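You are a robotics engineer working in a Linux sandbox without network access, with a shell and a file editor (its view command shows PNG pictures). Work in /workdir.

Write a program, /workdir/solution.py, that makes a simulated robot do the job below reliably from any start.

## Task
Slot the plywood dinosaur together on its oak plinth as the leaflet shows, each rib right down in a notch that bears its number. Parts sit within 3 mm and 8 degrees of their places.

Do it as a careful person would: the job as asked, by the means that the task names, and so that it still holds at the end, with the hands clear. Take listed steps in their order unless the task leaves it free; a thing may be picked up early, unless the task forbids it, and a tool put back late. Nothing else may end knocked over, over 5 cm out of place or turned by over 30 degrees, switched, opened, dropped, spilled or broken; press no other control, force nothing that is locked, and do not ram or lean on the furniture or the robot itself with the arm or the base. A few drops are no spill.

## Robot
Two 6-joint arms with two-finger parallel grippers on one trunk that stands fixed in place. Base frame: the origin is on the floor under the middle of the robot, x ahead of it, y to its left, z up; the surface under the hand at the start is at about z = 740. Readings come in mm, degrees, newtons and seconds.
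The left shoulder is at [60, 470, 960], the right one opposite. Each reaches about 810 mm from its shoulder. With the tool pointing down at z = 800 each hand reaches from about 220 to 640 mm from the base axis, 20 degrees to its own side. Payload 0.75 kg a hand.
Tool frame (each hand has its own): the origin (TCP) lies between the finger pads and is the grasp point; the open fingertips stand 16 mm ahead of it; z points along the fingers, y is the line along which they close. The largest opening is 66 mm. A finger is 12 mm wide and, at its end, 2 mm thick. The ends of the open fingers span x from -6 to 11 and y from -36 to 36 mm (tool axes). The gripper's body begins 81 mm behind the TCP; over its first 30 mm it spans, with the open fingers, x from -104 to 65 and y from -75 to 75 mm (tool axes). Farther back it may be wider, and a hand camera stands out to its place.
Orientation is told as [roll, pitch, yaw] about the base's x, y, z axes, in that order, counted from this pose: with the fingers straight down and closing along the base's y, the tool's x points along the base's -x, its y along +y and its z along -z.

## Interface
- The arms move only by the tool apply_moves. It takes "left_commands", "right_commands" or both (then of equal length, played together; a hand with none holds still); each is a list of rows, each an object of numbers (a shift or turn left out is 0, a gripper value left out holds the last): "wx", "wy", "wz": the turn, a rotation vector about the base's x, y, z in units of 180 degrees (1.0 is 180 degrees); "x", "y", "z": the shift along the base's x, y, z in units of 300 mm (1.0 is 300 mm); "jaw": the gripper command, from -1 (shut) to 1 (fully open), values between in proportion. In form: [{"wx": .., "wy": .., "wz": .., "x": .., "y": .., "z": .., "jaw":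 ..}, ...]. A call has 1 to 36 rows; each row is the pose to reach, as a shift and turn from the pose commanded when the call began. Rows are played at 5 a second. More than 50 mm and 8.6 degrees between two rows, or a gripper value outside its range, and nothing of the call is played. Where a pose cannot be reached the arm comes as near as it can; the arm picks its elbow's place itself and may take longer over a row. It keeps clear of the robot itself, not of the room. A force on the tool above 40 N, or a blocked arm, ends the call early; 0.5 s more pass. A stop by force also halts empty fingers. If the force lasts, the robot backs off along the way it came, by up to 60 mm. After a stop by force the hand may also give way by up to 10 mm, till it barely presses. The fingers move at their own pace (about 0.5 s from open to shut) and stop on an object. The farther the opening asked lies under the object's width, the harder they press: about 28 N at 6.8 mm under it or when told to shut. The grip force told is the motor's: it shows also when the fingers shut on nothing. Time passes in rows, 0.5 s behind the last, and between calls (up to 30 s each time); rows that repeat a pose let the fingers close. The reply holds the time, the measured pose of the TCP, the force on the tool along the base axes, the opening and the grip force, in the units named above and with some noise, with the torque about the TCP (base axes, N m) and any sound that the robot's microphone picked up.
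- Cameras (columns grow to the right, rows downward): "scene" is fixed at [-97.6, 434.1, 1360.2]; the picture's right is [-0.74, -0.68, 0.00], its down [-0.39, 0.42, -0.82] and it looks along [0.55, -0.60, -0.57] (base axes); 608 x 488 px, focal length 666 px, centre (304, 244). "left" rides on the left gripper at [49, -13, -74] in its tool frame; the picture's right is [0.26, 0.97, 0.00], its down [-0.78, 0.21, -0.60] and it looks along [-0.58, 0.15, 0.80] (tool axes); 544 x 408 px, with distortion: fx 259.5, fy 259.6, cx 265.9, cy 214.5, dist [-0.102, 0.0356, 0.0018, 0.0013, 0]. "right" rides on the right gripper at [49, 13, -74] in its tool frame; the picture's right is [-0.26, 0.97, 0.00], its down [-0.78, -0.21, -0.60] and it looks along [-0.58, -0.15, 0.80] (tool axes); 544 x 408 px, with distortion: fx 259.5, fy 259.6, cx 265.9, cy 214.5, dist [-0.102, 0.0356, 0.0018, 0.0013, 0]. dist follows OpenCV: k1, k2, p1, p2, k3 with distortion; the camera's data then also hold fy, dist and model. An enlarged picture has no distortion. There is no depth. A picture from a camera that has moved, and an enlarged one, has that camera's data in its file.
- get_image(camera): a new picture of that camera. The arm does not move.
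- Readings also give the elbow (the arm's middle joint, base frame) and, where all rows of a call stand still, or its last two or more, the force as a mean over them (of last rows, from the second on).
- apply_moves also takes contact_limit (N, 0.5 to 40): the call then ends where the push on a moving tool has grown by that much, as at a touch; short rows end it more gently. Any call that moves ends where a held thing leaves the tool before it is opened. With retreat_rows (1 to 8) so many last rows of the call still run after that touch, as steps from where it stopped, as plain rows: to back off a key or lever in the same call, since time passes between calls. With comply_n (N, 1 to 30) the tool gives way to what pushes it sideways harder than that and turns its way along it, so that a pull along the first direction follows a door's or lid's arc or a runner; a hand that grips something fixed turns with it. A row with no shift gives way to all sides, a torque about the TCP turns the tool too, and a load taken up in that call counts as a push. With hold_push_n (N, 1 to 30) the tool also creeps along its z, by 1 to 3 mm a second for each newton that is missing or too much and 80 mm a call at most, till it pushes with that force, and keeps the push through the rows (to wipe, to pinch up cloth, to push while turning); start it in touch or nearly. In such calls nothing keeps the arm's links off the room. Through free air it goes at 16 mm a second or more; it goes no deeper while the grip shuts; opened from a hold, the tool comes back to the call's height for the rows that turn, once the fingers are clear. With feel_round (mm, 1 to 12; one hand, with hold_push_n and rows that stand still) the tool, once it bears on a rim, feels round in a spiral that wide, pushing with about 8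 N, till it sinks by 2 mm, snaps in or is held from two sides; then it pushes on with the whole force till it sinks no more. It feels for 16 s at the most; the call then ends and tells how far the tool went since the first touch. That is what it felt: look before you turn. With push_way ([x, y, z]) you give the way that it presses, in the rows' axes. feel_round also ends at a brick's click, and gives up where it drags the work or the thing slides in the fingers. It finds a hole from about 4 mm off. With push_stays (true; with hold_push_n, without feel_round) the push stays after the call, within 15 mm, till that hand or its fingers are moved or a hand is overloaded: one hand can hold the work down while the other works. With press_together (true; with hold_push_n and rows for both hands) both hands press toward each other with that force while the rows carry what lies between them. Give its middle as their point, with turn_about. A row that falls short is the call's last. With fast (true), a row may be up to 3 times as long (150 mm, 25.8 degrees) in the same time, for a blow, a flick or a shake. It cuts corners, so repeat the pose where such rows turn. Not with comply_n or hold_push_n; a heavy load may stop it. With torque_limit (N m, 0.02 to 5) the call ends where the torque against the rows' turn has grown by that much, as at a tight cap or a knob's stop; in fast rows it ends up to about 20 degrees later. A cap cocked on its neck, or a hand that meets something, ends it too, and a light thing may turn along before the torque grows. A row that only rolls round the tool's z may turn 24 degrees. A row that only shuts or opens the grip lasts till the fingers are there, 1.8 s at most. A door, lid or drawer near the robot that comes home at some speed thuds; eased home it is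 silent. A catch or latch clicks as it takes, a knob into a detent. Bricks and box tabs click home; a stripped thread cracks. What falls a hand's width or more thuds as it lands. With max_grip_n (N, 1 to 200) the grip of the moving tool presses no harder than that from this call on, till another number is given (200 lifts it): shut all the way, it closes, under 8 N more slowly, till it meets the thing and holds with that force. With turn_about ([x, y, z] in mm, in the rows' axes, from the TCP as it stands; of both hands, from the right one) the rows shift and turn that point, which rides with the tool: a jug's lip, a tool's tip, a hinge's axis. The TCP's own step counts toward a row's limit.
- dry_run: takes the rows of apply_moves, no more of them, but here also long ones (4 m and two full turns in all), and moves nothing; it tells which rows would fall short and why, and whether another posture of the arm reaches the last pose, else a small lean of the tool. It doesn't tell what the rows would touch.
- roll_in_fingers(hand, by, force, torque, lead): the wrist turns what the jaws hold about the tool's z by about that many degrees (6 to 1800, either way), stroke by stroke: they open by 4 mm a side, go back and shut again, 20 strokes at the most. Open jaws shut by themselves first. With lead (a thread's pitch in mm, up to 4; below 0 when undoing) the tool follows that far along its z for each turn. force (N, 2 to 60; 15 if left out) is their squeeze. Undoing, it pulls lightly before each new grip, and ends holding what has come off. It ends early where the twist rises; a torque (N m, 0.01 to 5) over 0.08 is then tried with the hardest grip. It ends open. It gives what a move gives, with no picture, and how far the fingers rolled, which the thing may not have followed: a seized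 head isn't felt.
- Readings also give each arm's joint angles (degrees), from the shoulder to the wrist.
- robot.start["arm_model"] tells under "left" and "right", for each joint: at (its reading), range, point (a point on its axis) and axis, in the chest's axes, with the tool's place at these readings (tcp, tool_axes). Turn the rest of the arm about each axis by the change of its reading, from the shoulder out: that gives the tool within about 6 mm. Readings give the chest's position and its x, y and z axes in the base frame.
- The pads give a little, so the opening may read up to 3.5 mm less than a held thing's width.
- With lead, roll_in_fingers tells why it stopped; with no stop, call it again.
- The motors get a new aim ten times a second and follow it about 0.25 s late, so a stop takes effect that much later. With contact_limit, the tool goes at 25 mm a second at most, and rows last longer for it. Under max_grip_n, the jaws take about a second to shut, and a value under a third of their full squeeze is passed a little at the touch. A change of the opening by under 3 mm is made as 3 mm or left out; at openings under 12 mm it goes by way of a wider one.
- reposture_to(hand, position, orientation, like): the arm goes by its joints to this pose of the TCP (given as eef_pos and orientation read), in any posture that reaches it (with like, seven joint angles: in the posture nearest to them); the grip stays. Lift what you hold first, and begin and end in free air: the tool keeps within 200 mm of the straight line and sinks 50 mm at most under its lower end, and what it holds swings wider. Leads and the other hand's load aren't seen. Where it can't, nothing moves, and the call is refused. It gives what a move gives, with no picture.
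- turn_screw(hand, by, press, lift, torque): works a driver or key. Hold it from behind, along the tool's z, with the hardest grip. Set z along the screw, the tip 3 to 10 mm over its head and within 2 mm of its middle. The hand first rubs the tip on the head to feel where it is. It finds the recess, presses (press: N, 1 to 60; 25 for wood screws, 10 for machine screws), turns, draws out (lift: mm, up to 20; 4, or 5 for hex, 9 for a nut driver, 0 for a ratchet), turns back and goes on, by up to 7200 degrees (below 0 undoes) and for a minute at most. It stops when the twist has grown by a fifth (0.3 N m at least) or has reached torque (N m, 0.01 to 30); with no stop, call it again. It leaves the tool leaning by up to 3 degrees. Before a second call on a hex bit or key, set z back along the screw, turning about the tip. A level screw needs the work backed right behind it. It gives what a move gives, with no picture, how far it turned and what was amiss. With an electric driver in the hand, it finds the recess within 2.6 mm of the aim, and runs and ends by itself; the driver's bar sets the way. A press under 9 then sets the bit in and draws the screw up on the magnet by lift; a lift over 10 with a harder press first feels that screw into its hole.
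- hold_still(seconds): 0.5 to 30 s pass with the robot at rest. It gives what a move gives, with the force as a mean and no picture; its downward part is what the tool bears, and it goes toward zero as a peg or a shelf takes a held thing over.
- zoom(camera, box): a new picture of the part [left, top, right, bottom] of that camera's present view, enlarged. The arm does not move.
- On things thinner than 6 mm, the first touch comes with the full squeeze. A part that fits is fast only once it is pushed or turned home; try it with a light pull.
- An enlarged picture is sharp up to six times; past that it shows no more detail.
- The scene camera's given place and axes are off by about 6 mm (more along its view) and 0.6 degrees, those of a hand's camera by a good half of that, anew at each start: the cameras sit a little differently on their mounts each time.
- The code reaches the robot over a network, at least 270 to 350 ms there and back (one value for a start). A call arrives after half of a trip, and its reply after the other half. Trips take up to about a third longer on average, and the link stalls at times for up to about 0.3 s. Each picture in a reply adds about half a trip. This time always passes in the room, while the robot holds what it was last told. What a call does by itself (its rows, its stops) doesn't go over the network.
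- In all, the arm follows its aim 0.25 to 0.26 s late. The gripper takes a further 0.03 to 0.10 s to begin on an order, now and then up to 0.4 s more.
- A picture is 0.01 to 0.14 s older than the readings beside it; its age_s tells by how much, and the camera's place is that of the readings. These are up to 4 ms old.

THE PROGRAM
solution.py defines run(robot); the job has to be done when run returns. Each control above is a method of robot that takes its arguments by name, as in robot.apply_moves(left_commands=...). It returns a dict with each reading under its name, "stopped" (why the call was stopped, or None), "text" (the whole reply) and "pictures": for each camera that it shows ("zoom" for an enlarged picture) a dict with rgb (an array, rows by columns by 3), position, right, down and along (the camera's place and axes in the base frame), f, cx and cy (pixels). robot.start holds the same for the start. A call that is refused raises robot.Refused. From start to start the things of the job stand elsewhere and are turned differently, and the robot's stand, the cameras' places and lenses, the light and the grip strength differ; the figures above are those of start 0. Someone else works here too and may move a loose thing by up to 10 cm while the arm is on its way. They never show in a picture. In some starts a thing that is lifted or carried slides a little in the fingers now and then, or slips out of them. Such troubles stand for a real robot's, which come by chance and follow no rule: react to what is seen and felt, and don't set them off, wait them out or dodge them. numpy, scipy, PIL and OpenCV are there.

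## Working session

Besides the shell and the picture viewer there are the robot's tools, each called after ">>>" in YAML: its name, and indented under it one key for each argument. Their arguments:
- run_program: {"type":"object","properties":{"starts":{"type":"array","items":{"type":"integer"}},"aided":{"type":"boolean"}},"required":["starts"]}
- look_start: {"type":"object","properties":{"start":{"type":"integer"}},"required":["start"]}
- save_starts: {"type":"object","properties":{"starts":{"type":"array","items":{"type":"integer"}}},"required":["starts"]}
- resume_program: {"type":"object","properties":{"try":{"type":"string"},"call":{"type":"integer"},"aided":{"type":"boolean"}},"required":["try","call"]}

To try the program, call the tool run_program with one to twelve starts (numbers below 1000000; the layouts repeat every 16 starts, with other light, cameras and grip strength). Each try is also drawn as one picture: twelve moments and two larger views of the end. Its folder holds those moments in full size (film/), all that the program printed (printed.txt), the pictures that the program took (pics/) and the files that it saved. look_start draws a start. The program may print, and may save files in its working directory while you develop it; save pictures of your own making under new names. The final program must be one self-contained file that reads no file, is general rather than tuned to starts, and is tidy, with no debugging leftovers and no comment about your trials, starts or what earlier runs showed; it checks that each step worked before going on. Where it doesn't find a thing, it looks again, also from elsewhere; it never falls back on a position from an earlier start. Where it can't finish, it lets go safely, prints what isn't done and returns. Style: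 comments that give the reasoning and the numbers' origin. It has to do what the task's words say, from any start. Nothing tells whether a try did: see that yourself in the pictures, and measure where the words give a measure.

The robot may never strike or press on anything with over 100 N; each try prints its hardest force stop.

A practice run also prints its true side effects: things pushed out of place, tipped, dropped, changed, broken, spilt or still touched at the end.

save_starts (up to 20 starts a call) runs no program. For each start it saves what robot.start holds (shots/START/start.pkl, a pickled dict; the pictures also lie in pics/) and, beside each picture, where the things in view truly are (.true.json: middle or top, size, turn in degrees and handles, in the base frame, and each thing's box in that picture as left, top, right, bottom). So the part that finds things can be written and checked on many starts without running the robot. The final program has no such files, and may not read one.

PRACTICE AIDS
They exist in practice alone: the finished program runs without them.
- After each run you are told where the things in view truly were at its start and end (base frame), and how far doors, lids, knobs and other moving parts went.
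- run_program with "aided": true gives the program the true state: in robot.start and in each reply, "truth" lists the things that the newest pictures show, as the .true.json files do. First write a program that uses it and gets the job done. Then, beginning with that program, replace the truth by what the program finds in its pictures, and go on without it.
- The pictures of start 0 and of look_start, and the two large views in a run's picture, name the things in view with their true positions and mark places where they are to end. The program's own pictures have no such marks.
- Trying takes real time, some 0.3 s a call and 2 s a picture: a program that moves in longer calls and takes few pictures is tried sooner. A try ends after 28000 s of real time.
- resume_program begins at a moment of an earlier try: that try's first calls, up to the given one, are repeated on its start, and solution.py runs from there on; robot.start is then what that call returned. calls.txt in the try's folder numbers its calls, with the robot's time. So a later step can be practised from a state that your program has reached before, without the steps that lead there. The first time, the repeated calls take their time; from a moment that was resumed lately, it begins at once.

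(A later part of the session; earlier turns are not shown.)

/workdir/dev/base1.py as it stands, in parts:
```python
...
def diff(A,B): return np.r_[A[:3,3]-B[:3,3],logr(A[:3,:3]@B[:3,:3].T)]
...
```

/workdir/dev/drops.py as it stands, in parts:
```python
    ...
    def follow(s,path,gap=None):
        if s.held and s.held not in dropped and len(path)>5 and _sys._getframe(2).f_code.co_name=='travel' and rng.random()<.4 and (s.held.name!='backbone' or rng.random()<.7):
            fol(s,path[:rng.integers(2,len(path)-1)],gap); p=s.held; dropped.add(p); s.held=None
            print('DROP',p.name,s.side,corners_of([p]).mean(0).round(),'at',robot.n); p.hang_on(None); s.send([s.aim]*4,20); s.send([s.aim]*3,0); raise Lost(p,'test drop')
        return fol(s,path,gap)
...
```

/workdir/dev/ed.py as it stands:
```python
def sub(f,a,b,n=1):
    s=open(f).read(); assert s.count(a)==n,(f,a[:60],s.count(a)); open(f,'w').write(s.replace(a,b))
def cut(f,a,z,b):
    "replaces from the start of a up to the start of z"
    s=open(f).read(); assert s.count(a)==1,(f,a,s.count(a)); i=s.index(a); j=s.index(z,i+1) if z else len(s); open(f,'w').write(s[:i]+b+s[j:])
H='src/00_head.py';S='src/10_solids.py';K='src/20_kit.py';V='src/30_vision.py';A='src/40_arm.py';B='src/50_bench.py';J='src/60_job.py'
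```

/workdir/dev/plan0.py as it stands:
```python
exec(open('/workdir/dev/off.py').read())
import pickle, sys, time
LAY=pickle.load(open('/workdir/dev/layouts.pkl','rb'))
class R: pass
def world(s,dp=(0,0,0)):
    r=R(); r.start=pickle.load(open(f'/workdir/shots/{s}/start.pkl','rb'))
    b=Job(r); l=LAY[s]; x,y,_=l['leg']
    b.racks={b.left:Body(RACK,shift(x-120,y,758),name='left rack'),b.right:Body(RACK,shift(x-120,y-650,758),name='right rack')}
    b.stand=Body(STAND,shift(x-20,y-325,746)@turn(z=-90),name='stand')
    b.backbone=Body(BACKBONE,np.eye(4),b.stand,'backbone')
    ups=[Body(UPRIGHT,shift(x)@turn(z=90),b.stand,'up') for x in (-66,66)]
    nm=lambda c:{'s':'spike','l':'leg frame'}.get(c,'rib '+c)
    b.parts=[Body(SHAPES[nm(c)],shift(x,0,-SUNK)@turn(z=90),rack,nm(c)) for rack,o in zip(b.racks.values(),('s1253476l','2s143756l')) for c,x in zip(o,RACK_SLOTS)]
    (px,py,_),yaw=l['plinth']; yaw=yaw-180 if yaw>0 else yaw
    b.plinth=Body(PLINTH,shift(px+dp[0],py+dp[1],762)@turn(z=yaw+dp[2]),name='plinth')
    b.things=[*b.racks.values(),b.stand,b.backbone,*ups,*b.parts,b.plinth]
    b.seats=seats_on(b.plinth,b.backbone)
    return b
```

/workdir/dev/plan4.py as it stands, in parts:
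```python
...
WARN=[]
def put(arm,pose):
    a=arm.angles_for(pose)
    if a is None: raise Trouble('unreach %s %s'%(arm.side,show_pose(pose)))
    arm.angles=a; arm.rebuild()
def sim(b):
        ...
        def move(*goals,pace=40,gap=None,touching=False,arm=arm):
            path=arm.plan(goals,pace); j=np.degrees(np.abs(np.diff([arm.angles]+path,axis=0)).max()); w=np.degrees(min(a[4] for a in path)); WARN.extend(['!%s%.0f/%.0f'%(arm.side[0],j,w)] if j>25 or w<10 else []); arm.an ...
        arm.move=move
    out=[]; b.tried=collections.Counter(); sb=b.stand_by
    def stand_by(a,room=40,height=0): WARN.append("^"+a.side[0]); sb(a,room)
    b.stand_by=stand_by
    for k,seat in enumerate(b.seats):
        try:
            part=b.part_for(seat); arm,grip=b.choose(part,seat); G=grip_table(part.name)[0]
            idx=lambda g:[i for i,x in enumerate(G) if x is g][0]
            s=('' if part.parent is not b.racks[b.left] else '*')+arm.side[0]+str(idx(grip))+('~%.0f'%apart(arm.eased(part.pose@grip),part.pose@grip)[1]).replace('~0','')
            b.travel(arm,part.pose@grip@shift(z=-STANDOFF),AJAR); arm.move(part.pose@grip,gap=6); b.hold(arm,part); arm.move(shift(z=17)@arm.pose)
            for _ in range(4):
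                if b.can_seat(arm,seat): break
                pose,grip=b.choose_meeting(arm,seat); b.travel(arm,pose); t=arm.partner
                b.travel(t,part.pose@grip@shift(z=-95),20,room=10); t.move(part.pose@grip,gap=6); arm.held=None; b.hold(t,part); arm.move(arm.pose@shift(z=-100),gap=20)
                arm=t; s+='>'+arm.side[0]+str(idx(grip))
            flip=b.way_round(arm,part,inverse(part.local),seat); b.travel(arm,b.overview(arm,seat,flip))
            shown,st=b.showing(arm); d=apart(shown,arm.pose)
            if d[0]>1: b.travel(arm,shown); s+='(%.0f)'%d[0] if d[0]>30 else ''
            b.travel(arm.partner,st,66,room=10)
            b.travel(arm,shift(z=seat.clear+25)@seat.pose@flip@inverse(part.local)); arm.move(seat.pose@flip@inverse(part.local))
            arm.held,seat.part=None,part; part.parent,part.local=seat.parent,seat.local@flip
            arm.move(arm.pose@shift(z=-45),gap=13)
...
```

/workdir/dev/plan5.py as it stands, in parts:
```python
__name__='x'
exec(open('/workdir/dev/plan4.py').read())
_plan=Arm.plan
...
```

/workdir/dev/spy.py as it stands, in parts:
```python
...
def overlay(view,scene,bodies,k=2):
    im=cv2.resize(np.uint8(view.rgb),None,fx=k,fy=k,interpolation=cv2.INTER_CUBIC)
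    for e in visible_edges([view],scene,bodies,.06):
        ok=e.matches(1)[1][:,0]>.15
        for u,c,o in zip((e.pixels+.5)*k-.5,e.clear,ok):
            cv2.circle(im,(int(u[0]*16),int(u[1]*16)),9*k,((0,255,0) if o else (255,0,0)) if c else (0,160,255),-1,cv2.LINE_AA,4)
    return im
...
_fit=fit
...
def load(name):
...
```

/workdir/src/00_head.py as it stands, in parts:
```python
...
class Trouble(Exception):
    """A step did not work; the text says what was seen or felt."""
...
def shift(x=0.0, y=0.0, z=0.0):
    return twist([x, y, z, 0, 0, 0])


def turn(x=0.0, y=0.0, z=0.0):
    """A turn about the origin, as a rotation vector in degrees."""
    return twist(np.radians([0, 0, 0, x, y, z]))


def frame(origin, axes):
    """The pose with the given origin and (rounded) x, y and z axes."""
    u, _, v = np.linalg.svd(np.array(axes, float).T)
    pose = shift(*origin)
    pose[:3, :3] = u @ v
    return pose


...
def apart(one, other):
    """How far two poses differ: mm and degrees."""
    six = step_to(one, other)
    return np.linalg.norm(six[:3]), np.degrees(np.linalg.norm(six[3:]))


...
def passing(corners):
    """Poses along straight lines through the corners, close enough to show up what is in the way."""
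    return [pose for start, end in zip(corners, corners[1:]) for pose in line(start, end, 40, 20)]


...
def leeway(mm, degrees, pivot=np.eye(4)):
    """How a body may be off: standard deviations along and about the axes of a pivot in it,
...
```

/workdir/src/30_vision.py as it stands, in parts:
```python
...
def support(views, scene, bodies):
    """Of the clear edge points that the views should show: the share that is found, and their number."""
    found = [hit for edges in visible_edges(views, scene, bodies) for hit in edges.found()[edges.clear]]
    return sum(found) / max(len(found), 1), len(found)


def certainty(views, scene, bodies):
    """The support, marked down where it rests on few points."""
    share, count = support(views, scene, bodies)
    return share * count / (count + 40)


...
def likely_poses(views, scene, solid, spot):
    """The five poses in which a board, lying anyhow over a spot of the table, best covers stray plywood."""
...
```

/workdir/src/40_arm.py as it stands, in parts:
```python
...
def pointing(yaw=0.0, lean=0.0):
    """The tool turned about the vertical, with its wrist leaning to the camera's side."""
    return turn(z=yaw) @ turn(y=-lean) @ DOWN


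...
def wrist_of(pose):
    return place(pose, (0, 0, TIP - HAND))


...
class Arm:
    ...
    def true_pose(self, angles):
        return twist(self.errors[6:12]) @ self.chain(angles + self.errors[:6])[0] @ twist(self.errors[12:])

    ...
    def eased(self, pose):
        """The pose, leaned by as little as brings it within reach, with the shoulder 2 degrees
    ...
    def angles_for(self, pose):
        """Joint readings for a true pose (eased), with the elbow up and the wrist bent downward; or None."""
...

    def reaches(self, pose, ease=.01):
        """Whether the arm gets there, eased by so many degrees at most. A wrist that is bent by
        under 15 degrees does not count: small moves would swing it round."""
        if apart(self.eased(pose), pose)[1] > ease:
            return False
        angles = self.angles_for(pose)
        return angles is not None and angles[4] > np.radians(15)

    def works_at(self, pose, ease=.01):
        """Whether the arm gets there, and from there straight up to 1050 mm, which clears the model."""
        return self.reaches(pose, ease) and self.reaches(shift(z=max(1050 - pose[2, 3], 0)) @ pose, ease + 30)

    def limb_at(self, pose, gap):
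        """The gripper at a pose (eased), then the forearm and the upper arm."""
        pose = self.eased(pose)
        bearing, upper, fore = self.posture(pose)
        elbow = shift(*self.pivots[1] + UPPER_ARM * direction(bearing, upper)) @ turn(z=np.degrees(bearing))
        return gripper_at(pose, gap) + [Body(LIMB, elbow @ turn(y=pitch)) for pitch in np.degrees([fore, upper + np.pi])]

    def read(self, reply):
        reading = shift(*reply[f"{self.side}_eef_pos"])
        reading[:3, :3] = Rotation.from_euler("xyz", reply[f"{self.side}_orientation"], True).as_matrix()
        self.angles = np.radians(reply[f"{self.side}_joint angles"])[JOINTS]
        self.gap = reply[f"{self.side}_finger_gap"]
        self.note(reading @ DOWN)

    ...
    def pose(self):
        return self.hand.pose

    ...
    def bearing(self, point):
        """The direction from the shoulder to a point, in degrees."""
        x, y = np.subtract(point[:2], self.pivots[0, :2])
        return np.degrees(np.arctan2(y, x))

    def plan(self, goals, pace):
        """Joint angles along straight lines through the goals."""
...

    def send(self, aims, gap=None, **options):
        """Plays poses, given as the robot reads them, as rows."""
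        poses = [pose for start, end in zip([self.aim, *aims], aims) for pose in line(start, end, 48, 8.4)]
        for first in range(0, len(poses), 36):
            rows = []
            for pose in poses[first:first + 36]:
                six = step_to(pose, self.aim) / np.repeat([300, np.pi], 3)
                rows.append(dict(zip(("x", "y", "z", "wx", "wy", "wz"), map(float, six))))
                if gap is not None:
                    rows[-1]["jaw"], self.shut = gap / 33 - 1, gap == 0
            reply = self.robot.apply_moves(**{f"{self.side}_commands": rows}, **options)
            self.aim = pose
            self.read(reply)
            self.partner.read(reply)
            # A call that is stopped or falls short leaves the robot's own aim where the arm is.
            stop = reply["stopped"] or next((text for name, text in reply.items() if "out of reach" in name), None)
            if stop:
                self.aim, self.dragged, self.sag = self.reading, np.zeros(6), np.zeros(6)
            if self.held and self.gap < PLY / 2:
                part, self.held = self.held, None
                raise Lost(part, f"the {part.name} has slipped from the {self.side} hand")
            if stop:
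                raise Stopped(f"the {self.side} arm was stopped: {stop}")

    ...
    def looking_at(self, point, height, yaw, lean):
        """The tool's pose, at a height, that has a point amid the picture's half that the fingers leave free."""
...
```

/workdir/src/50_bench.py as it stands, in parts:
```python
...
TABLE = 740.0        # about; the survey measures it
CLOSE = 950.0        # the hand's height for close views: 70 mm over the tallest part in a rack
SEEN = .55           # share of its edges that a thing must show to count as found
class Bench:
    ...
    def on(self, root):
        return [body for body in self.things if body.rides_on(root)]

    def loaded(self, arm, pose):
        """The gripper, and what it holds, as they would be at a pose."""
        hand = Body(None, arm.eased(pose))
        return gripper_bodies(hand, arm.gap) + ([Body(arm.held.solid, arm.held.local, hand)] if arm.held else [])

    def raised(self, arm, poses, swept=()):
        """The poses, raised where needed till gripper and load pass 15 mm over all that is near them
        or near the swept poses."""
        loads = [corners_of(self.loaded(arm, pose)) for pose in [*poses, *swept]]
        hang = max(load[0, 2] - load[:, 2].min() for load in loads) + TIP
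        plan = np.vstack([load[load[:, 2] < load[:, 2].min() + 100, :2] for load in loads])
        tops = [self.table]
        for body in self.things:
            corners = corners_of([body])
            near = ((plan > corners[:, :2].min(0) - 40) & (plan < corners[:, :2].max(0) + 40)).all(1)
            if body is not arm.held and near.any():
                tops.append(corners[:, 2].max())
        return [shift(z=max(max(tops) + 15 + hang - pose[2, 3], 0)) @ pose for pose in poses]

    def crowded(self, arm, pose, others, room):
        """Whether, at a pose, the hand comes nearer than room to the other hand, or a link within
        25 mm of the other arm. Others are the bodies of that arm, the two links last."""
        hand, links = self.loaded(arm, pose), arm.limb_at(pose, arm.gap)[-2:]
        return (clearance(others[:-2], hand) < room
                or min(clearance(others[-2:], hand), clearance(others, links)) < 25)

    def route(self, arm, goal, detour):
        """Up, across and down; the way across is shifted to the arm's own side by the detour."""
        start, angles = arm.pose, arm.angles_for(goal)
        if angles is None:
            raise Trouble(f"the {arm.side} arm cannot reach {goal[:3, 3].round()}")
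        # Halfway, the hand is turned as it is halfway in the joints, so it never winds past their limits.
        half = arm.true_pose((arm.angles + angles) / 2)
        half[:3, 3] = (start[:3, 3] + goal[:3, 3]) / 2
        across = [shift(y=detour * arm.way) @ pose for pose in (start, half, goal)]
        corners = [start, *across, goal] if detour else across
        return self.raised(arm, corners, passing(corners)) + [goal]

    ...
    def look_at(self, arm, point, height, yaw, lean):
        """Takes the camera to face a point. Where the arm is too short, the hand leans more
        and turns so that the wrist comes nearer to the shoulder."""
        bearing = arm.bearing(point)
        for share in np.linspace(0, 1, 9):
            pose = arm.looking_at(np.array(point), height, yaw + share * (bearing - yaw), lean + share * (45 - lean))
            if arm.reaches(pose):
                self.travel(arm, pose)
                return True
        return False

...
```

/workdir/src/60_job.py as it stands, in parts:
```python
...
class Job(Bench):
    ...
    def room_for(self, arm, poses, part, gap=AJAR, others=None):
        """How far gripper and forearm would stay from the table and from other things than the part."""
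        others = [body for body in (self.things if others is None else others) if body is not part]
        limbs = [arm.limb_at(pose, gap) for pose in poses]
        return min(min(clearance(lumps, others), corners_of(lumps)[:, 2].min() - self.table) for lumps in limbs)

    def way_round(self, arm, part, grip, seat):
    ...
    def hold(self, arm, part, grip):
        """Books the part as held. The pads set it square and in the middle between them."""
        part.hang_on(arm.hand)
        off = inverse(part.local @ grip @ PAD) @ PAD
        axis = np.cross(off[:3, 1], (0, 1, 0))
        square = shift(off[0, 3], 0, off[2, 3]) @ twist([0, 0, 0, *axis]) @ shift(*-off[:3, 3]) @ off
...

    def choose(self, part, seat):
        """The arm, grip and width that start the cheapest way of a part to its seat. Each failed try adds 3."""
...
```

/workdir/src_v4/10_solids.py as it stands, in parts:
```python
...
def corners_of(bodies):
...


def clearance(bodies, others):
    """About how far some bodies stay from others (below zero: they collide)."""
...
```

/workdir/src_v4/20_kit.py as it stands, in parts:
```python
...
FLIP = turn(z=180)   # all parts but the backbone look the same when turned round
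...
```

View /tmp/o.jpg

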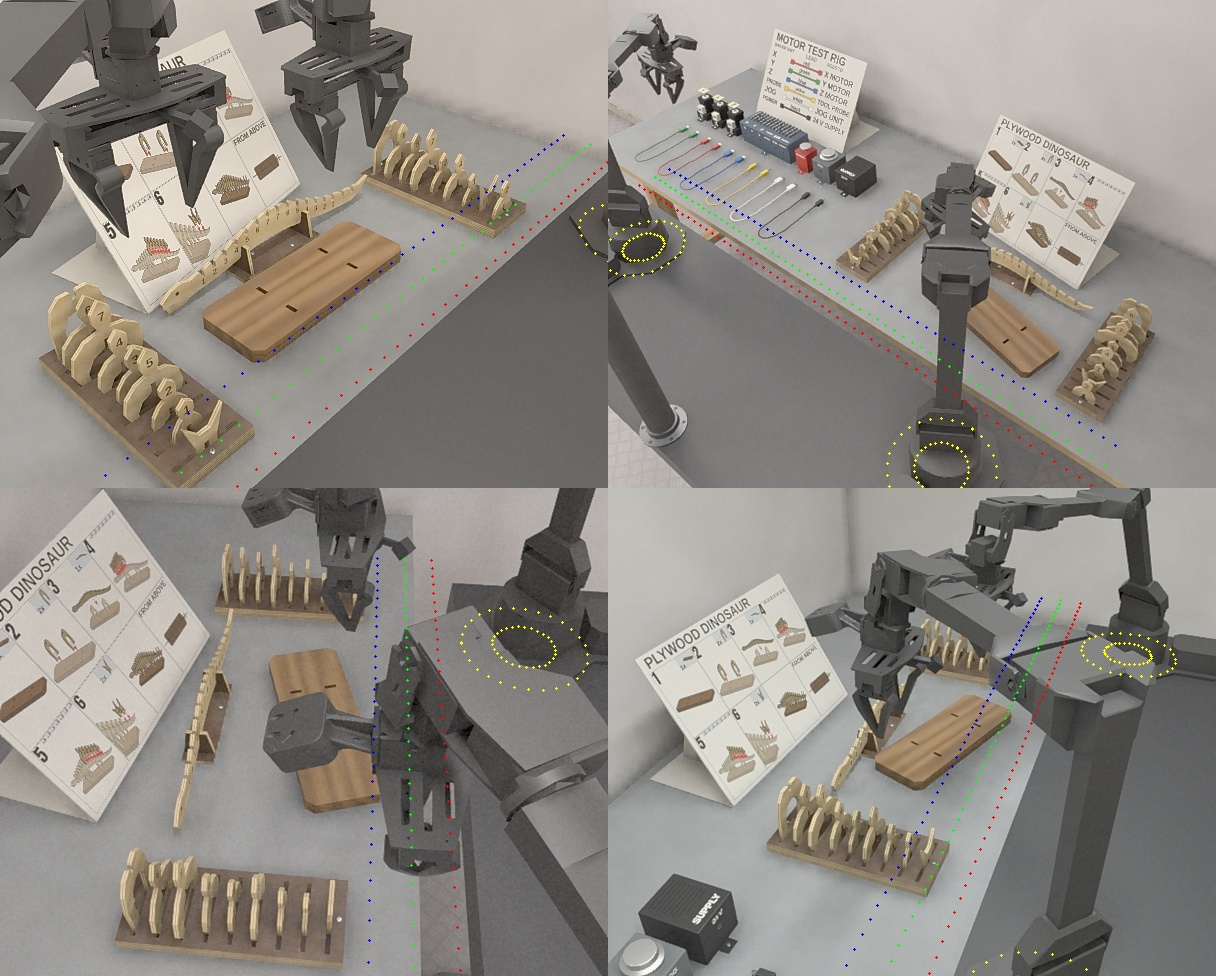

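```bash
cd /workdir; cp -r src src_v5; cat > /tmp/e.py <<'E'
exec(open('/workdir/dev/ed.py').read())
cut(A,'    def reaches(self, pose, ease=.01):','    def works_at','''    def reaches(self, pose, ease=.01):
        """Whether the arm gets there, eased by so many degrees at most. It does not count if small moves
        would swing a joint round: with the wrist bent by under 15 degrees, or within 140 mm of the base's axis."""
        if apart(self.eased(pose), pose)[1] > ease or np.linalg.norm((wrist_of(pose) - self.pivots[0])[:2]) < 140:
            return False
        angles = self.angles_for(pose)
        return angles is not None and angles[4] > np.radians(15)

''')
sub(A,'''    def send(self, aims''','''    def flows(self, goals):
        """Whether the arm gets through the goals with no joint turning by over 25 degrees in a row."""
        try:
            return np.abs(np.diff([self.angles, *self.plan(goals, 40)], axis=0)).max() < np.radians(25)
        except Trouble:
            return False

    def send(self, aims''')
cut(B,'    def route(self, arm, goal, detour):','    def stand_by','''    def routes(self, arm, goal):
        """The ways up, across and down to a pose that the arm can follow. The way across is straight
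        or the arc that the joints would take, with or without a detour to the arm's own side."""
        start, angles = arm.pose, arm.angles_for(goal)
        if angles is None:
            return
        arc = [arm.true_pose(between) for between in np.linspace(arm.angles, angles, 7)]
        # Halfway, the hand is turned as it is on the arc, so it never winds past the joints' limits.
        half = frame((start[:3, 3] + goal[:3, 3]) / 2, arc[3][:3, :3].T)
        for across, detour in itertools.product(([start, half, goal], arc), (0, 80, 160)):
            corners = [start, *(shift(y=detour * arm.way) @ pose for pose in across), goal] if detour else across
            way = self.raised(arm, corners, passing(corners)) + [goal]
            if arm.flows(way):
                yield way

    def travel(self, arm, goal, gap=None, room=40):
        """Goes to a pose. If the other arm crowds the way, that goes aside first or, if it is busy, is skirted."""
        other = arm.partner
        bodies = [other.held] * bool(other.held) + other.limb_at(other.pose, other.gap)

        def free(way):
            return room is None or not any(self.crowded(arm, pose, bodies, room) for pose in passing([arm.pose, *way]))

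        ways = self.routes(arm, goal)
        way = next(ways, None)
        if way is None:
            raise Trouble(f"the {arm.side} arm has no way to {goal[:3, 3].round()}")
        if not free(way):
            if other.held:
                way = next(filter(free, ways), way)
            else:
                self.stand_by(other, room=None)
        arm.move(*way, gap=gap)

''')
sub(B,'''            if arm.reaches(pose):
                self.travel(arm, pose)''','''            if arm.reaches(pose) and any(self.routes(arm, pose)):
                self.travel(arm, pose)''')
sub(B,'''        tops = [self.table]
''','''        tops = [self.floor(plan[:, 0].min() - 40)]
''')
sub(B,'''    def loaded(self, arm, pose):''','''    def floor(self, x):
        """The height of the table or, near the robot, of the deck that its arms stand on."""
        return np.where(x < DECK_FRONT, DECK, self.table)

    def loaded(self, arm, pose):''')
sub(B,'''CLOSE = 950.0 ''','''DECK, DECK_FRONT = 832.0, 190.0   # the robot's own deck, as the scene camera shows it
CLOSE = 950.0 ''')
sub(J,'''        limbs = [arm.limb_at(pose, gap) for pose in poses]
        return min(min(clearance(lumps, others), corners_of(lumps)[:, 2].min() - self.table) for lumps in limbs)
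''','''        lumps = [lump for pose in poses for lump in arm.limb_at(pose, gap)]
        x, _, z = corners_of(lumps).T
        return min(clearance(lumps, others), (z - self.floor(x)).min())
''')
sub(J,"from the table and from other things than the part.","from table and deck, and from other things than the part.")
s=open('dev/plan4.py').read()
s=s.replace("arm,grip=b.choose(part,seat)","arm,grip,_=b.choose(part,seat)").replace("b.hold(arm,part)","b.hold(arm,part,grip)").replace("b.hold(t,part)","b.hold(t,part,grip)")
s=s.replace('''def stand_by(a,room=40,height=0): WARN.append("^"+a.side[0]); sb(a,room)''','''def stand_by(a,gap=None,room=40,height=1000): WARN.append("^"+a.side[0]); sb(a,gap,room)''')
open('dev/plan4.py','w').write(s)
E
python3 /tmp/e.py; (python3 dev/plan4.py 0 1 2 3 4 5 6 7 > /tmp/a.txt 2>&1 &  python3 dev/plan4.py 8 9 10 11 12 13 14 15 > /tmp/b.txt 2>&1; wait); cat /tmp/a.txt /tmp/b.txt
```

```text
 choose 4.657979856674332 11 8 of 25
 choose -1.0 0 12 of 25
 choose -1.0 0 5 of 17
 choose 0.06030737921409157 0 12 of 29
 choose 1.2697064946799206 2 9 of 29
 choose 2.180847955711008 3 9 of 29
 choose 4.657979856674332 13 6 of 29
 choose 3.126690462429004 2 11 of 29
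 choose 4.5 11 9 of 29
 choose 4.5 11 9 of 29
 choose 1.2870907042499689 2 5 of 29
 choose -0.9396926207859084 0 12 of 29
 choose 3.5993267093682055 3 6 of 29
 choose -0.9396926207859084 0 10 of 29
 choose -0.9396926207859084 0 11 of 29
 choose -0.9396926207859084 0 13 of 29
 choose -0.9396926207859084 0 11 of 29
 choose -0.9396926207859084 0 9 of 25
 choose -0.9396926207859084 0 13 of 25
0 *l11>r1^r^l r0^l r0^l *l0^r^r *r2^l^l^l *l3^r^r *l13>r0^l *r2~2^l *l11>r0^r^l *l11>r0^r^l^l r2^l r0^l r3^l r0^l r0^l r0^l r0^l r0 *r0^l^l 56s
 choose 4.657979856674332 11 9 of 25
 choose -1.0 0 12 of 25
 choose -1.0 0 6 of 17
 choose -0.9396926207859084 0 11 of 29
 choose 1.2697064946799206 2 6 of 29
 choose 4.657979856674332 13 10 of 29
 choose 1.634929322465784 2 7 of 29
 choose 1.1808479557110083 2 12 of 29
 choose 4.5 11 9 of 29
 choose 4.5 11 11 of 29
 choose 1.2870907042499689 3 5 of 29
 choose -0.9396926207859084 0 12 of 29
 choose 3.5993267093682055 3 6 of 29
 choose -0.9396926207859084 0 11 of 29
 choose -0.9396926207859084 0 12 of 29
 choose -0.9396926207859084 0 14 of 29
 choose -0.9396926207859084 0 11 of 29
 choose -0.9396926207859084 0 10 of 25
 choose -0.9396926207859084 0 11 of 25
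1 *l11>r1^l r0^l r0^l *r0^l *r2^l *l13>r0^r^l *r2^l *r2^l *l11>r0^r^l *l11>r0^r^l r3 r0^l r3^l r0^l r0^l r0^l r0^l r0 *r0^l 54s
 choose 4.657979856674332 11 6 of 25
 choose -1.0 0 9 of 25
 choose -1.0 0 6 of 17
 choose -0.9396926207859084 0 9 of 29
 choose 1.2697064946799206 2 7 of 29
 choose -0.9396926207859084 0 13 of 29
 choose 1.2003275409193066 2 11 of 29
 choose -0.9396926207859084 0 14 of 29
 choose 4.5 11 10 of 29
 choose -0.9396926207859084 0 10 of 29
 choose 1.2870907042499689 2 4 of 29
 choose -0.9396926207859084 0 11 of 29
 choose -0.9396926207859084 0 9 of 29
 choose -0.9396926207859084 0 10 of 29
 choose -0.9396926207859084 0 9 of 29
 choose -0.9396926207859084 0 11 of 29
 choose 1.1808479557110083 2 12 of 29
 choose -0.9396926207859084 0 9 of 25
 choose -0.9396926207859084 0 8 of 25
2 *l11>r1^l r0 r0^l *r0^l^l *r2^l *r0^l *r2^l *r0^l *l11>r0^l r0^l r2 r0 r0 r0 r0 r0 *r2^l r0 *r0^l 50s
 choose 4.133974596215562 5 8 of 25
 choose -1.0 0 12 of 25
 choose -1.0 0 5 of 17
 choose 0.06030737921409157 0 10 of 29
 choose 1.2697064946799206 2 9 of 29
 choose 0.06030737921409157 0 10 of 29
 choose 2.2003275409193064 3 6 of 29
 choose 2.180847955711008 2 11 of 29
 choose 4.5 11 9 of 29
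 choose 4.5 11 9 of 29
 choose 1.2870907042499689 2 5 of 29
 choose -0.9396926207859084 0 9 of 29
 choose 3.5993267093682055 3 9 of 29
 choose -0.9396926207859084 0 13 of 29
 choose -0.9396926207859084 0 14 of 29
 choose -0.9396926207859084 0 14 of 29
 choose -0.9396926207859084 0 14 of 29
 choose -0.9396926207859084 0 9 of 25
 choose -0.9396926207859084 0 12 of 25
3 *l5^r^r r0^l^l r0^l *l0^r^r *r2^l^l^l *l0^r^r *l3^r *l2^r *l11>r0^l *l11>r0^r^l^l r2^l r0^l r3^l r0^l r0^l r0^l r0^l r0 *r0^l^l 60s
 choose 4.657979856674332 11 8 of 25
 choose -1.0 0 11 of 25
 choose -1.0 0 6 of 17
 choose -0.9396926207859084 0 11 of 29
 choose 1.2697064946798744 2 6 of 29
 choose 4.657979856674332 13 9 of 29
 choose 4.657979856674332 13 5 of 29
 choose -0.9396926207859084 0 11 of 29
 choose 3.625192625539407 2 9 of 29
 choose 1.1808479557110083 2 11 of 29
 choose 1.287090704249992 3 5 of 29
 choose -0.9396926207859084 0 12 of 29
 choose 3.5993267093682055 3 9 of 29
 choose -0.9396926207859084 0 11 of 29
 choose -0.9396926207859084 0 14 of 29
 choose -0.9396926207859084 0 14 of 29
 choose -0.9396926207859084 0 13 of 29
 choose -0.9396926207859084 0 9 of 25
 choose -0.9396926207859084 0 12 of 25
4 *l11>r1^l r0^l r0^l *r0^l *r2^l *l13>r0^r^l *l13>r0^r^l *r0^l *r2~2^l *r2^l r3 r0 r3^l r0^l r0^l r0^l r0^l r0 *r0^l 58s
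 choose 4.133974596215562 5 9 of 25
 choose -1.0 0 12 of 25
 choose -1.0 0 4 of 17
 choose 0.06030737921409157 0 11 of 29
 choose 2.2697064946799204 2 9 of 29
 choose 2.180847955711008 2 11 of 29
 choose 2.2003275409193064 2 7 of 29
 choose 2.180847955711008 2 14 of 29
 choose 4.5 11 10 of 29
 choose -0.9396926207859084 0 14 of 29
 choose 1.287090704249992 3 4 of 29
 choose -0.9396926207859084 0 8 of 29
 choose -0.9396926207859084 0 12 of 29
 choose -0.9396926207859084 0 11 of 29
 choose -0.9396926207859084 0 13 of 29
 choose -0.9396926207859084 0 14 of 29
 choose 4.5 11 11 of 29
 choose -0.9396926207859084 0 8 of 25
 choose 1.1808479557110083 2 13 of 25
5 *l5^r^r r0^l^l r0^l *l0^r^r *l2^r *l2^r *l2^r *l2^r *l11>r0^l^l r0^l r3^l r0^l r0^l r0^l r0^l r0^l *l11>r0^l^l r0 *r2^l^l^l 59s
 choose 4.657979856674332 11 8 of 25
 choose -1.0 0 12 of 25
 choose -1.0 0 5 of 17
 choose 0.06030737921409157 0 10 of 29
 choose 1.2697064946799206 2 7 of 29
 choose 4.657979856674332 13 14 of 29
 choose 4.657979856674332 13 8 of 29
 choose 3.156498116695059 2 13 of 29
 choose 4.5 11 9 of 29
 choose 4.5 11 9 of 29
 choose 5.292893218813452 6 5 of 29
 choose -0.9396926207859084 0 12 of 29
 choose 3.5993267093682286 2 5 of 29
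 choose -0.9396926207859084 0 10 of 29
 choose -0.9396926207859084 0 11 of 29
 choose -0.9396926207859084 0 14 of 29
 choose -0.9396926207859084 0 11 of 29
 choose -0.9396926207859084 0 9 of 25
 choose -0.9396926207859084 0 6 of 25
6 *l11>r1^r^l r0^l r0^l *l0^r^r *r2^l^l^l *l13>r0^r^l *l13>r0^r^l *r2~2^l *l11>r0^l *l11>r0^l^l r6^l r0^l r2^l r0^l r0^l r0^l r0^l r0 *r0^l^l 68s
 choose 4.657979856674332 11 6 of 25
 choose -1.0 0 9 of 25
 choose -1.0 0 6 of 17
 choose -0.9396926207859084 0 9 of 29
 choose 1.2697064946799206 2 5 of 29
 choose -0.9396926207859084 0 10 of 29
 choose 1.2003275409193066 2 9 of 29
 choose -0.9396926207859084 0 12 of 29
 choose 4.5 11 10 of 29
 choose 1.1808479557110083 2 12 of 29
 choose 1.2870907042499689 2 6 of 29
 choose -0.9396926207859084 0 10 of 29
 choose 3.5993267093682055 3 10 of 29
 choose -0.9396926207859084 0 14 of 29
 choose -0.9396926207859084 0 12 of 29
 choose -0.9396926207859084 0 11 of 29
 choose -0.9396926207859084 0 13 of 29
 choose -0.9396926207859084 0 9 of 25
 choose -0.9396926207859084 0 10 of 25
7 *l11>r1^l r0 r0^l *r0^l *r2^l *r0^l *r2^l *r0 *l11>r0 *r2^l r2 r0 r3 r0 r0 r0 r0^l r0 *r0^l 43s
 choose 15.020074115078364 11 2 of 25
 choose 0.5498297195052211 0 8 of 25
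 choose -0.5370037555511282 0 5 of 17
 choose -0.9396926207859084 0 9 of 29
 choose 1.2697064946798744 2 8 of 29
 choose 4.657979856674332 13 12 of 29
 choose 4.657979856674332 13 9 of 29
 choose 1.1808479557110083 2 13 of 29
 choose 5.9881360636555 11 5 of 29
 choose -0.9396926207859084 0 10 of 29
 choose 9.287090704249993 3 4 of 29
 choose -0.9396926207859084 0 11 of 29
 choose -0.9396926207859084 0 10 of 29
 choose -0.9396926207859084 0 10 of 29
 choose -0.9396926207859084 0 9 of 29
 choose -0.9396926207859084 1 10 of 29
 choose 4.5 11 7 of 29
 choose -0.9396926207859084 0 9 of 25
 choose -0.9396926207859084 0 9 of 25
8 *l11~8>r1^l r0 r0^l *r0^l^l *r2^l *l13>r0^l *l13>r0^l *r2^l *l11~1>r0^l r0^l r3>l12>r1 r0 r0 r0 r0 r1 *l11>r0^l r0 *r0^l 49s
 choose 15.03674405319562 11 2 of 25
 choose 0.5758122627816387 0 8 of 25
 choose -0.4988178716065541 0 5 of 17
 choose -0.9396926207859084 0 10 of 29
 choose 1.2697064946798744 2 8 of 29
 choose 4.657979856674332 13 9 of 29
 choose 4.657979856674332 13 7 of 29
 choose 1.1808479557110083 2 11 of 29
 choose -0.9396926207859084 1 11 of 29
 choose -0.9396926207859084 0 12 of 29
 choose 5.292893218813452 6 3 of 29
 choose -0.9396926207859084 0 7 of 29
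 choose -0.9396926207859084 0 11 of 29
 choose -0.9396926207859084 0 11 of 29
 choose -0.9396926207859084 0 11 of 29
 choose 5.992833235444535 11 5 of 29
 choose 4.5 11 7 of 29
 choose -0.9396926207859084 0 6 of 25
 choose -0.9396926207859084 0 12 of 25
9 *l11~8>r1^l r0 r0 *r0^l^l *r2^l *l13>r0^r^l *l13>r0^l *r2^l r1 r0 r6 r0 r0 r0 r0 *l11~1>r0 *l11>r0 r0 *r0^l 49s
 choose 4.657979856674332 11 6 of 25
 choose -1.0 0 9 of 25
 choose -1.0 0 6 of 17
 choose -0.9396926207859084 0 7 of 29
 choose 1.2697064946799206 2 6 of 29
 choose -0.9396926207859084 0 12 of 29
 choose 1.2003275409193066 2 11 of 29
 choose -0.9396926207859084 0 12 of 29
 choose 4.5 11 10 of 29
 choose 1.1808479557110083 2 11 of 29
 choose 9.28709070424997 2 5 of 29
 choose -0.9396926207859084 0 12 of 29
 choose 9.900879314453634 7 7 of 29
 choose -0.9396926207859084 0 11 of 29
 choose -0.9396926207859084 0 10 of 29
 choose -0.9396926207859084 0 9 of 29
 choose -0.9396926207859084 0 10 of 29
 choose -0.9396926207859084 0 11 of 25
 choose 3.0038053019082547 4 7 of 25
10 *l11>r1^l r0 r0^l *r0^l^l *r2^l *r0^l *r2^l *r0^l *l11>r0^l *r2^l r2>l13>r0 r0 r7>l12>r1^l r0 r0 r0 r0^l r0 *r4^l 51s
 choose 4.657979856674332 11 6 of 25
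 choose -1.0 0 9 of 25
 choose -1.0 0 6 of 17
 choose -0.9396926207859084 0 9 of 29
 choose 1.2697064946799206 2 5 of 29
 choose -0.9396926207859084 0 8 of 29
 choose 1.2003275409193066 2 7 of 29
 choose -0.9396926207859084 0 11 of 29
 choose 4.5 11 10 of 29
 choose 1.1808479557110083 2 9 of 29
 choose 1.2870907042499689 2 6 of 29
 choose -0.9396926207859084 0 11 of 29
 choose 3.5993267093682055 3 10 of 29
 choose -0.9396926207859084 0 14 of 29
 choose -0.9396926207859084 0 12 of 29
 choose -0.9396926207859084 0 11 of 29
 choose -0.9396926207859084 0 13 of 29
 choose -0.9396926207859084 0 10 of 25
 choose -0.9396926207859084 0 9 of 25
11 *l11>r1 r0^l r0^l *r0 *r2^l^l *r0 *r2^l *r0^l^l *l11>r0^r^l^l *r2^l r2 r0 r3 r0 r0^l r0^l r0^l r0 *r0^l 54s
 choose 4.657979856674332 11 8 of 25
 choose -1.0 0 12 of 25
 choose -1.0 0 5 of 17
 choose 0.06030737921409157 0 7 of 29
 choose 2.2697064946799204 3 4 of 29
 choose 0.06030737921409157 0 13 of 29
 choose 4.657979856674332 13 8 of 29
 choose 3.1698632273380967 2 13 of 29
 choose 4.5 11 9 of 29
 choose 4.5 11 9 of 29
 choose 9.28709070424997 2 6 of 29
 choose -0.9396926207859084 0 12 of 29
 choose 3.5993267093682055 3 7 of 29
 choose -0.9396926207859084 0 12 of 29
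 choose -0.9396926207859084 0 11 of 29
 choose -0.9396926207859084 0 12 of 29
 choose -0.9396926207859084 0 11 of 29
 choose -0.9396926207859084 0 12 of 25
 choose 14.060307379214091 1 4 of 25
12 *l11>r1^r^l r0^l r0^l *l0^r^r *l3^r *l0^r *l13>r0^l *r2~2^l *l11>r0^r^l *l11>r0^r r2>l13>r0^l^l r0^l r3^l r0^l r0^l r0^l r0^l r0^l *l1>r10>l11>r0^l 63s
 choose 14.873658528915517 11 2 of 25
 choose 0.4983658234997539 0 8 of 25
 choose -0.5737395909601267 0 5 of 17
 choose -0.9396926207859084 0 9 of 29
 choose 1.2697064946798744 2 7 of 29
 choose 4.657979856674332 13 10 of 29
 choose 4.657979856674332 13 8 of 29
 choose 1.1808479557110083 2 11 of 29
 choose -0.9396926207859084 1 11 of 29
 choose -0.9396926207859084 0 13 of 29
 choose 9.287090704249993 3 4 of 29
 choose -0.9396926207859084 0 8 of 29
 choose -0.9396926207859084 0 12 of 29
 choose -0.9396926207859084 0 11 of 29
 choose -0.9396926207859084 0 12 of 29
 choose 5.913302076935283 11 5 of 29
 choose 4.5 11 7 of 29
 choose -0.9396926207859084 0 6 of 25
 choose -0.9396926207859084 0 10 of 25
13 *l11~8>r1^l r0 r0 *r0^l^l *r2^l *l13>r0^r^l *l13>r0^l *r2 r1 r0^l r3>l12>r1 r0 r0 r0 r0 *l11~1>r0 *l11>r0 r0 *r0^l 54s
 choose 4.657979856674332 11 8 of 25
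 choose -1.0 0 12 of 25
 choose -1.0 0 5 of 17
 choose 0.06030737921409157 0 7 of 29
 choose 2.2697064946799204 3 4 of 29
 choose 2.180847955711008 2 13 of 29
 choose 4.657979856674332 13 8 of 29
 choose 3.1222538195567258 2 13 of 29
 choose 4.5 11 9 of 29
 choose 4.5 11 9 of 29
 choose 5.292893218813452 6 5 of 29
 choose -0.9396926207859084 0 12 of 29
 choose 3.5993267093682055 3 6 of 29
 choose -0.9396926207859084 0 11 of 29
 choose -0.9396926207859084 0 11 of 29
 choose -0.9396926207859084 0 12 of 29
 choose -0.9396926207859084 0 11 of 29
 choose -0.9396926207859084 0 11 of 25
 choose -0.9396926207859084 0 6 of 25
14 *l11>r1^l r0^l r0^l *l0^r^r *l3^r *l2^r *l13>r0^l *r2~2^l *l11>r0^l *l11>r0^l r6^l r0^l r3^l r0^l r0^l r0^l r0^l r0^l *r0^l 65s
 choose 4.657979856674332 11 5 of 25
 choose -1.0 0 11 of 25
 choose -1.0 0 5 of 17
 choose -0.7244313779039837 0 8 of 29
 choose 1.2697064946799206 2 7 of 29
 choose 0.06030737921409157 1 12 of 29
 choose 4.657979856674332 13 8 of 29
 choose 1.1808479557110083 2 11 of 29
 choose 4.5 11 7 of 29
 choose 4.5 11 11 of 29
 choose 1.287090704249992 3 5 of 29
 choose -0.9396926207859084 0 12 of 29
 choose 3.5993267093682055 3 8 of 29
 choose -0.9396926207859084 0 11 of 29
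 choose -0.9396926207859084 0 14 of 29
 choose -0.9396926207859084 0 14 of 29
 choose -0.9396926207859084 0 13 of 29
 choose -0.9396926207859084 0 10 of 25
 choose 4.657979856674332 11 5 of 25
15 *l11>r1^r^l r0^l r0^l *r0^l *r2^l *l1^r^r *l13>r0^l *r2^l *l11>r0^l *l11>r0^r^l r3^l r0^l r3^l r0^l r0^l r0^l r0^l r0^l *l11>r0 55s
```

```bash
cd /workdir; cat > dev/an23.py <<'E'
__name__='x'
exec(open('/workdir/dev/plan4.py').read())
rng=np.random.default_rng(int(sys.argv[1]))
b=world(int(sys.argv[1])); res=collections.Counter()
def rand(arm):
    while True:
        k=rng.integers(3)
        if k==0:
            spot=np.array([rng.uniform(280,680),rng.uniform(-750,300),740]); asl,lean=((-70, 25), (0, 45), (0, -5), (70, 25))[rng.integers(4)]
            p=arm.looking_at(spot,rng.choice([1000,1030]),arm.bearing(spot)+asl,lean)
        elif k==1: p=shift(330, 300 * arm.way, 1000) @ pointing(-60 * arm.way, 30)
        else:
            p=shift(rng.uniform(300,600),rng.uniform(-600,150),rng.uniform(900,1050))@pointing(rng.uniform(-180,180),rng.uniform(-70,70))@turn(x=rng.uniform(-40,40))
        if arm.reaches(p) and b.room_for(arm,[p],None)>25: return p
t=time.time()
for i in range(300):
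    arm=b.arms[i%2]; put(arm,rand(arm)); g=rand(arm)
    way=next(b.routes(arm,g),None)
    if way is None: res['none']+=1; print('none',np.degrees(arm.angles).round(),np.degrees(arm.angles_for(g)).round()); continue
    res[len(way)]+=1
    room=b.room_for(arm,passing([arm.pose,*way]),None)
    if room<10: res['tight']+=1; print('tight %.0f'%room,len(way),np.degrees(arm.angles).round(),np.degrees(arm.angles_for(g)).round())
print(res,time.time()-t)
E
(python3 dev/an23.py 0 > /tmp/a.txt 2>&1 & python3 dev/an23.py 9 > /tmp/b.txt 2>&1; wait); tail -n 25 /tmp/a.txt /tmp/b.txt
```

```text
==> /tmp/a.txt <==
Counter({4: 294, 8: 6}) 46.029847383499146

==> /tmp/b.txt <==
Counter({4: 294, 8: 5, 6: 1}) 44.74542427062988
```

```bash
cd /workdir; ls runs/048_*/fits/*lost* runs/047*/fits/*lost*; sed -n 78,112p runs/048_start4/log.txt | cut -c1-200; ls dev/an1[5-9].py; cat dev/an17.py
```

```text
runs/047_start127/fits/443_lost.pkl
runs/048_start4/fits/112_lost.pkl
runs/048_start4/fits/125_lost.pkl
runs/048_start4/fits/200_lost.pkl
runs/048_start9/fits/079_lost.pkl
runs/048_start9/fits/173_lost.pkl
runs/048_start9/fits/179_lost.pkl
runs/048_start9/fits/193_lost.pkl
runs/048_start9/fits/291_lost.pkl
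 1.0 take miss 34 [-0.5  0.5  0.2] take miss 34 [-0.8  0.1 -0. ]
  [-0.2  0.   1.1]  [-0.5 -0.3  5. ]  [-0.6 -0.8 10.5]  [-0.4 -1.2 15.6]  [ 0.8 -0.7 17.3]
DROP backbone right [ 418. -185.  931.] at 188
Setback: test drop.
   !! trouble at 190
  fit88@200 find_part S | backbone d=[-4.2 -6.8  2.1] [-11.8  -1.3  -0.1] sup 0.56/330 0.69/393 0.60/287
  fit89@200 find_part S | backbone d=[-4.2  0.7  2.1] [ 2.7 -1.2 -0.6] sup 0.52/331 0.67/389 0.57/269
  fit90@200 find_part S | backbone d=[-0.6  2.1  2.6] [ 6.   0.  -0.8] sup 0.72/351 0.85/376 0.55/273
  fit91@200 find_part S | backbone d=[5.1 4.2 3.4] [6.  1.1 0.1] sup 0.30/346 0.58/386 0.34/270
  fit92@200 find_part S | backbone d=[6.4 0.2 0. ] [-2.1  1.5  0.2] sup 0.31/335 0.57/398 0.39/259
  fit93@208 find_part S | backbone d=[-0.2  0.1  0. ] [ 0.3  0.1 -0.1] sup 0.75/373 0.71/300 0.92/274 0.61/228
  lies [ 417.9 -183.3  821. ] [ 3.4 -3.9 80.4] [ 418.9 -177.8  864.4]
 choose -0.9965607803335015 1 125 of 503
 pick right 6.0 [ 418. -183.  821.] [ 0.  0. 50.] [-180.    0.    0.]
  fit94@210 take S | backbone d=[ 0.3  0.2 -0.4] [ 0.1 -0.3  0. ] sup 0.86/130
 1.1 take miss 34 [ 0.5  0.9 -0.5] take miss 34 [-1.1 -0.3 -0.4]
  [ 0.3 -0.3  1.9]  [-0.9 -0.7  5.8]  [-0.6 -0.1 11.3]  [-0.2  0.1 15.6]  [ 0.1  0.5 21.4]
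  fit95@225 inspect S | backbone d=[ 1.2 -0.1  0.8] [ 0.   0.6 -0.1] sup 0.64/442
  fit96@225 inspect | backbone d=[-0.7 -0.  -0.4] [-0.1  0.  -0.1] |  d=[ 0.3 -0.6  0.1] [0. 0. 0.] sup 0.70/516 0.83/202
  fit97@225 inspect S | backbone d=[ 1.2 -0.1  0.8] [ 0.   0.6 -0.1] sup 0.65/442
  fit98@225 inspect | backbone d=[-0.7 -0.  -0.4] [-0.1  0.  -0.1] |  d=[ 0.3 -0.6  0.1] [0. 0. 0.] sup 0.70/516 0.84/206
  fit99@225 inspect S | backbone d=[ 1.2 -0.1  0.8] [ 0.   0.6 -0.1] sup 0.65/442
  fit100@225 inspect | backbone d=[-0.8 -0.  -0.4] [-0.1  0.  -0.1] |  d=[ 0.3 -0.6  0.1] [0. 0. 0.] sup 0.70/516 0.83/202
  fit101@225 inspect S | backbone d=[ 1.2 -0.1  0.8] [ 0.   0.6 -0.1] sup 0.64/442
  fit102@225 inspect | backbone d=[-0.7 -0.  -0.4] [-0.1  0.  -0.1] |  d=[ 0.3 -0.6  0.1] [0. 0. 0.] sup 0.70/516 0.83/202
  fit103@228 check_model | plinth d=[0.5 0.2 0.2] [ 0.   0.1 -0. ] sup 0.80/213
  weakest 0.81
  fit104@231 inspect S | backbone d=[-1.1  0.1 -0.2] [-0.   0.2  0.1] sup 0.66/441
  fit105@231 inspect | backbone d=[ 0.6 -0.2 -0.2] [-0.2  0.  -0. ] |  d=[ 0.1 -0.5  0. ] [0. 0. 0.] sup 0.70/482 0.78/217
  fit106@231 inspect S | backbone d=[-1.1  0.1 -0.2] [-0.   0.2  0.1] sup 0.66/441
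  fit107@231 inspect | backbone d=[ 0.6 -0.2 -0.2] [-0.2  0.  -0. ] |  d=[ 0.1 -0.5  0. ] [0. 0. 0.] sup 0.69/482 0.78/218
  fit108@231 inspect S | backbone d=[-1.2  0.1 -0.2] [-0.   0.2  0.1] sup 0.66/441
  fit109@231 inspect | backbone d=[ 0.6 -0.2 -0.2] [-0.2  0.  -0. ] |  d=[ 0.1 -0.5  0. ] [0. 0. 0.] sup 0.70/482 0.78/217
  fit110@231 inspect S | backbone d=[-1.1  0.1 -0.2] [-0.   0.2  0.1] sup 0.66/441
  fit111@231 inspect | backbone d=[ 0.6 -0.2 -0.2] [-0.2  0.  -0. ] |  d=[ 0.1 -0.5  0. ] [0. 0. 0.] sup 0.70/482 0.78/217
dev/an15.py
dev/an16.py
dev/an17.py
dev/an18.py
dev/an19.py
exec(open('/workdir/dev/off.py').read())
import sys
ims=[]
for f in sys.argv[1:]:
    views,scene,bodies,free,search=load(f); _fit(views,scene,bodies,free,search)
    ims.append(cv2.resize(overlay(views[0],scene,bodies,2),(640,480),interpolation=cv2.INTER_AREA))
cv2.imwrite('/tmp/o.jpg',np.hstack(ims)[...,::-1])
```

```bash
cd /workdir; cat > dev/an24.py <<'E'
exec(open('/workdir/dev/off.py').read())
import sys,time
ims=[]
for f in sys.argv[1:]:
    views,things,part,spot=load(f); scene=things+[part]; t=time.time()
    slack=leeway(3,3,shift(*part.solid.corners.mean(0)))
    poses=likely_poses(views,things,part.solid,spot); print(f,part.name,len(views),'%.0fs'%(time.time()-t)); tried=[]
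    for part.local in poses+[p@FLIP for p in poses if part.name=='backbone']:
        p0=part.local; _fit(views,scene,[part],{part:slack},True); tried.append((certainty(views,scene,[part]),part.local))
        print('  %.2f'%tried[-1][0],corners_of([part]).mean(0).round(),'x',part.pose[:3,0].round(2),'y',part.pose[:3,1].round(2),['%.2f/%d'%support([v],scene,[part]) for v in views])
    part.local=max(tried,key=lambda e:e[0])[1]
    ims.append(np.hstack([cv2.resize(overlay(v,scene,[part],2),(480,360),interpolation=cv2.INTER_AREA) for v in (views*3)[:3]]))
cv2.imwrite('/tmp/o.jpg',np.vstack(ims)[...,::-1])
E
python3 dev/an24.py runs/048_start4/fits/200_lost.pkl runs/048_start9/fits/291_lost.pkl runs/048_start9/fits/173_lost.pkl
```

```text
runs/048_start4/fits/200_lost.pkl backbone 3 7s
  0.60 [ 415. -201.  862.] x [-0.16 -0.98 -0.09] y [ 0.99 -0.17  0.  ] ['0.56/330', '0.69/393', '0.60/287']
  0.57 [ 415. -204.  862.] x [-0.16 -0.98 -0.09] y [ 0.99 -0.16 -0.  ] ['0.52/331', '0.67/389', '0.57/269']
  0.70 [ 419. -178.  864.] x [0.16 0.98 0.08] y [-0.99  0.17 -0.  ] ['0.72/351', '0.85/376', '0.55/273']
  0.40 [ 412. -216.  859.] x [0.16 0.98 0.13] y [-0.98  0.17 -0.08] ['0.30/346', '0.58/386', '0.34/270']
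  0.42 [ 412. -219.  858.] x [0.16 0.98 0.13] y [-0.99  0.17 -0.03] ['0.31/335', '0.57/398', '0.39/259']
  0.49 [ 417. -188.  863.] x [0.16 0.98 0.09] y [-0.99  0.17 -0.02] ['0.40/368', '0.59/414', '0.54/272']
  0.56 [ 415. -197.  862.] x [0.16 0.98 0.1 ] y [-0.99  0.17 -0.03] ['0.48/364', '0.68/409', '0.55/269']
  0.81 [ 416. -196.  863.] x [-0.17 -0.98 -0.08] y [ 0.99 -0.17 -0.  ] ['0.87/331', '0.92/379', '0.72/292']
  0.44 [ 408. -234.  857.] x [-0.16 -0.98 -0.14] y [ 0.98 -0.17  0.08] ['0.35/324', '0.62/399', '0.34/265']
  0.41 [ 407. -243.  855.] x [-0.16 -0.98 -0.15] y [ 0.98 -0.17  0.06] ['0.32/308', '0.57/395', '0.32/267']
runs/048_start9/fits/291_lost.pkl backbone 3 6s
  0.59 [ 336. -255.  742.] x [0.45 0.89 0.  ] y [ 0.01 -0.01  1.  ] ['0.62/188', '0.54/215', '0.66/373']
  0.35 [ 328. -271.  745.] x [0.49 0.87 0.03] y [-0.06 -0.01  1.  ] ['0.34/179', '0.16/220', '0.51/367']
  0.73 [ 327. -272.  742.] x [-0.45 -0.89  0.  ] y [ 0.05 -0.03 -1.  ] ['0.70/181', '0.82/209', '0.77/394']
  0.47 [ 336. -257.  746.] x [0.45 0.89 0.03] y [-0.18  0.06  0.98] ['0.25/195', '0.50/281', '0.62/390']
  0.77 [ 327. -272.  742.] x [-0.45 -0.89  0.  ] y [ 0. -0. -1.] ['0.79/180', '0.84/197', '0.80/387']
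  0.41 [ 321. -283.  743.] x [-0.48 -0.88 -0.03] y [ 0.02  0.02 -1.  ] ['0.29/190', '0.28/181', '0.57/366']
  0.40 [ 338. -249.  746.] x [0.45 0.89 0.01] y [-0.26  0.12  0.96] ['0.51/277', '0.28/302', '0.46/405']
  0.69 [ 327. -272.  743.] x [-0.45 -0.89 -0.  ] y [ 0.07 -0.03 -1.  ] ['0.57/181', '0.81/205', '0.76/399']
runs/048_start9/fits/173_lost.pkl leg frame 3 5s
  0.21 [ 469. -420.  863.] x [-1.   -0.04 -0.05] y [-0.   -0.71  0.71] ['0.91/54', '0.01/93', '0.04/55']
  0.13 [ 458. -444.  842.] x [-1.   -0.02  0.03] y [ 0.04 -0.71  0.7 ] ['0.50/48', '0.04/80', '0.08/84']
  0.01 [ 437. -430.  856.] x [ 0.52 -0.6  -0.61] y [-0.01  0.71 -0.71] ['0.00/81', '0.02/58', '0.02/86']
  0.23 [ 443. -428.  857.] x [0.88 0.36 0.32] y [ 0.02 -0.7   0.71] ['0.46/137', '0.00/57', '0.04/52']
  0.19 [ 447. -420.  865.] x [0.84 0.4  0.36] y [ 0.03 -0.7   0.71] ['0.39/122', '0.00/55', '0.02/43']
```

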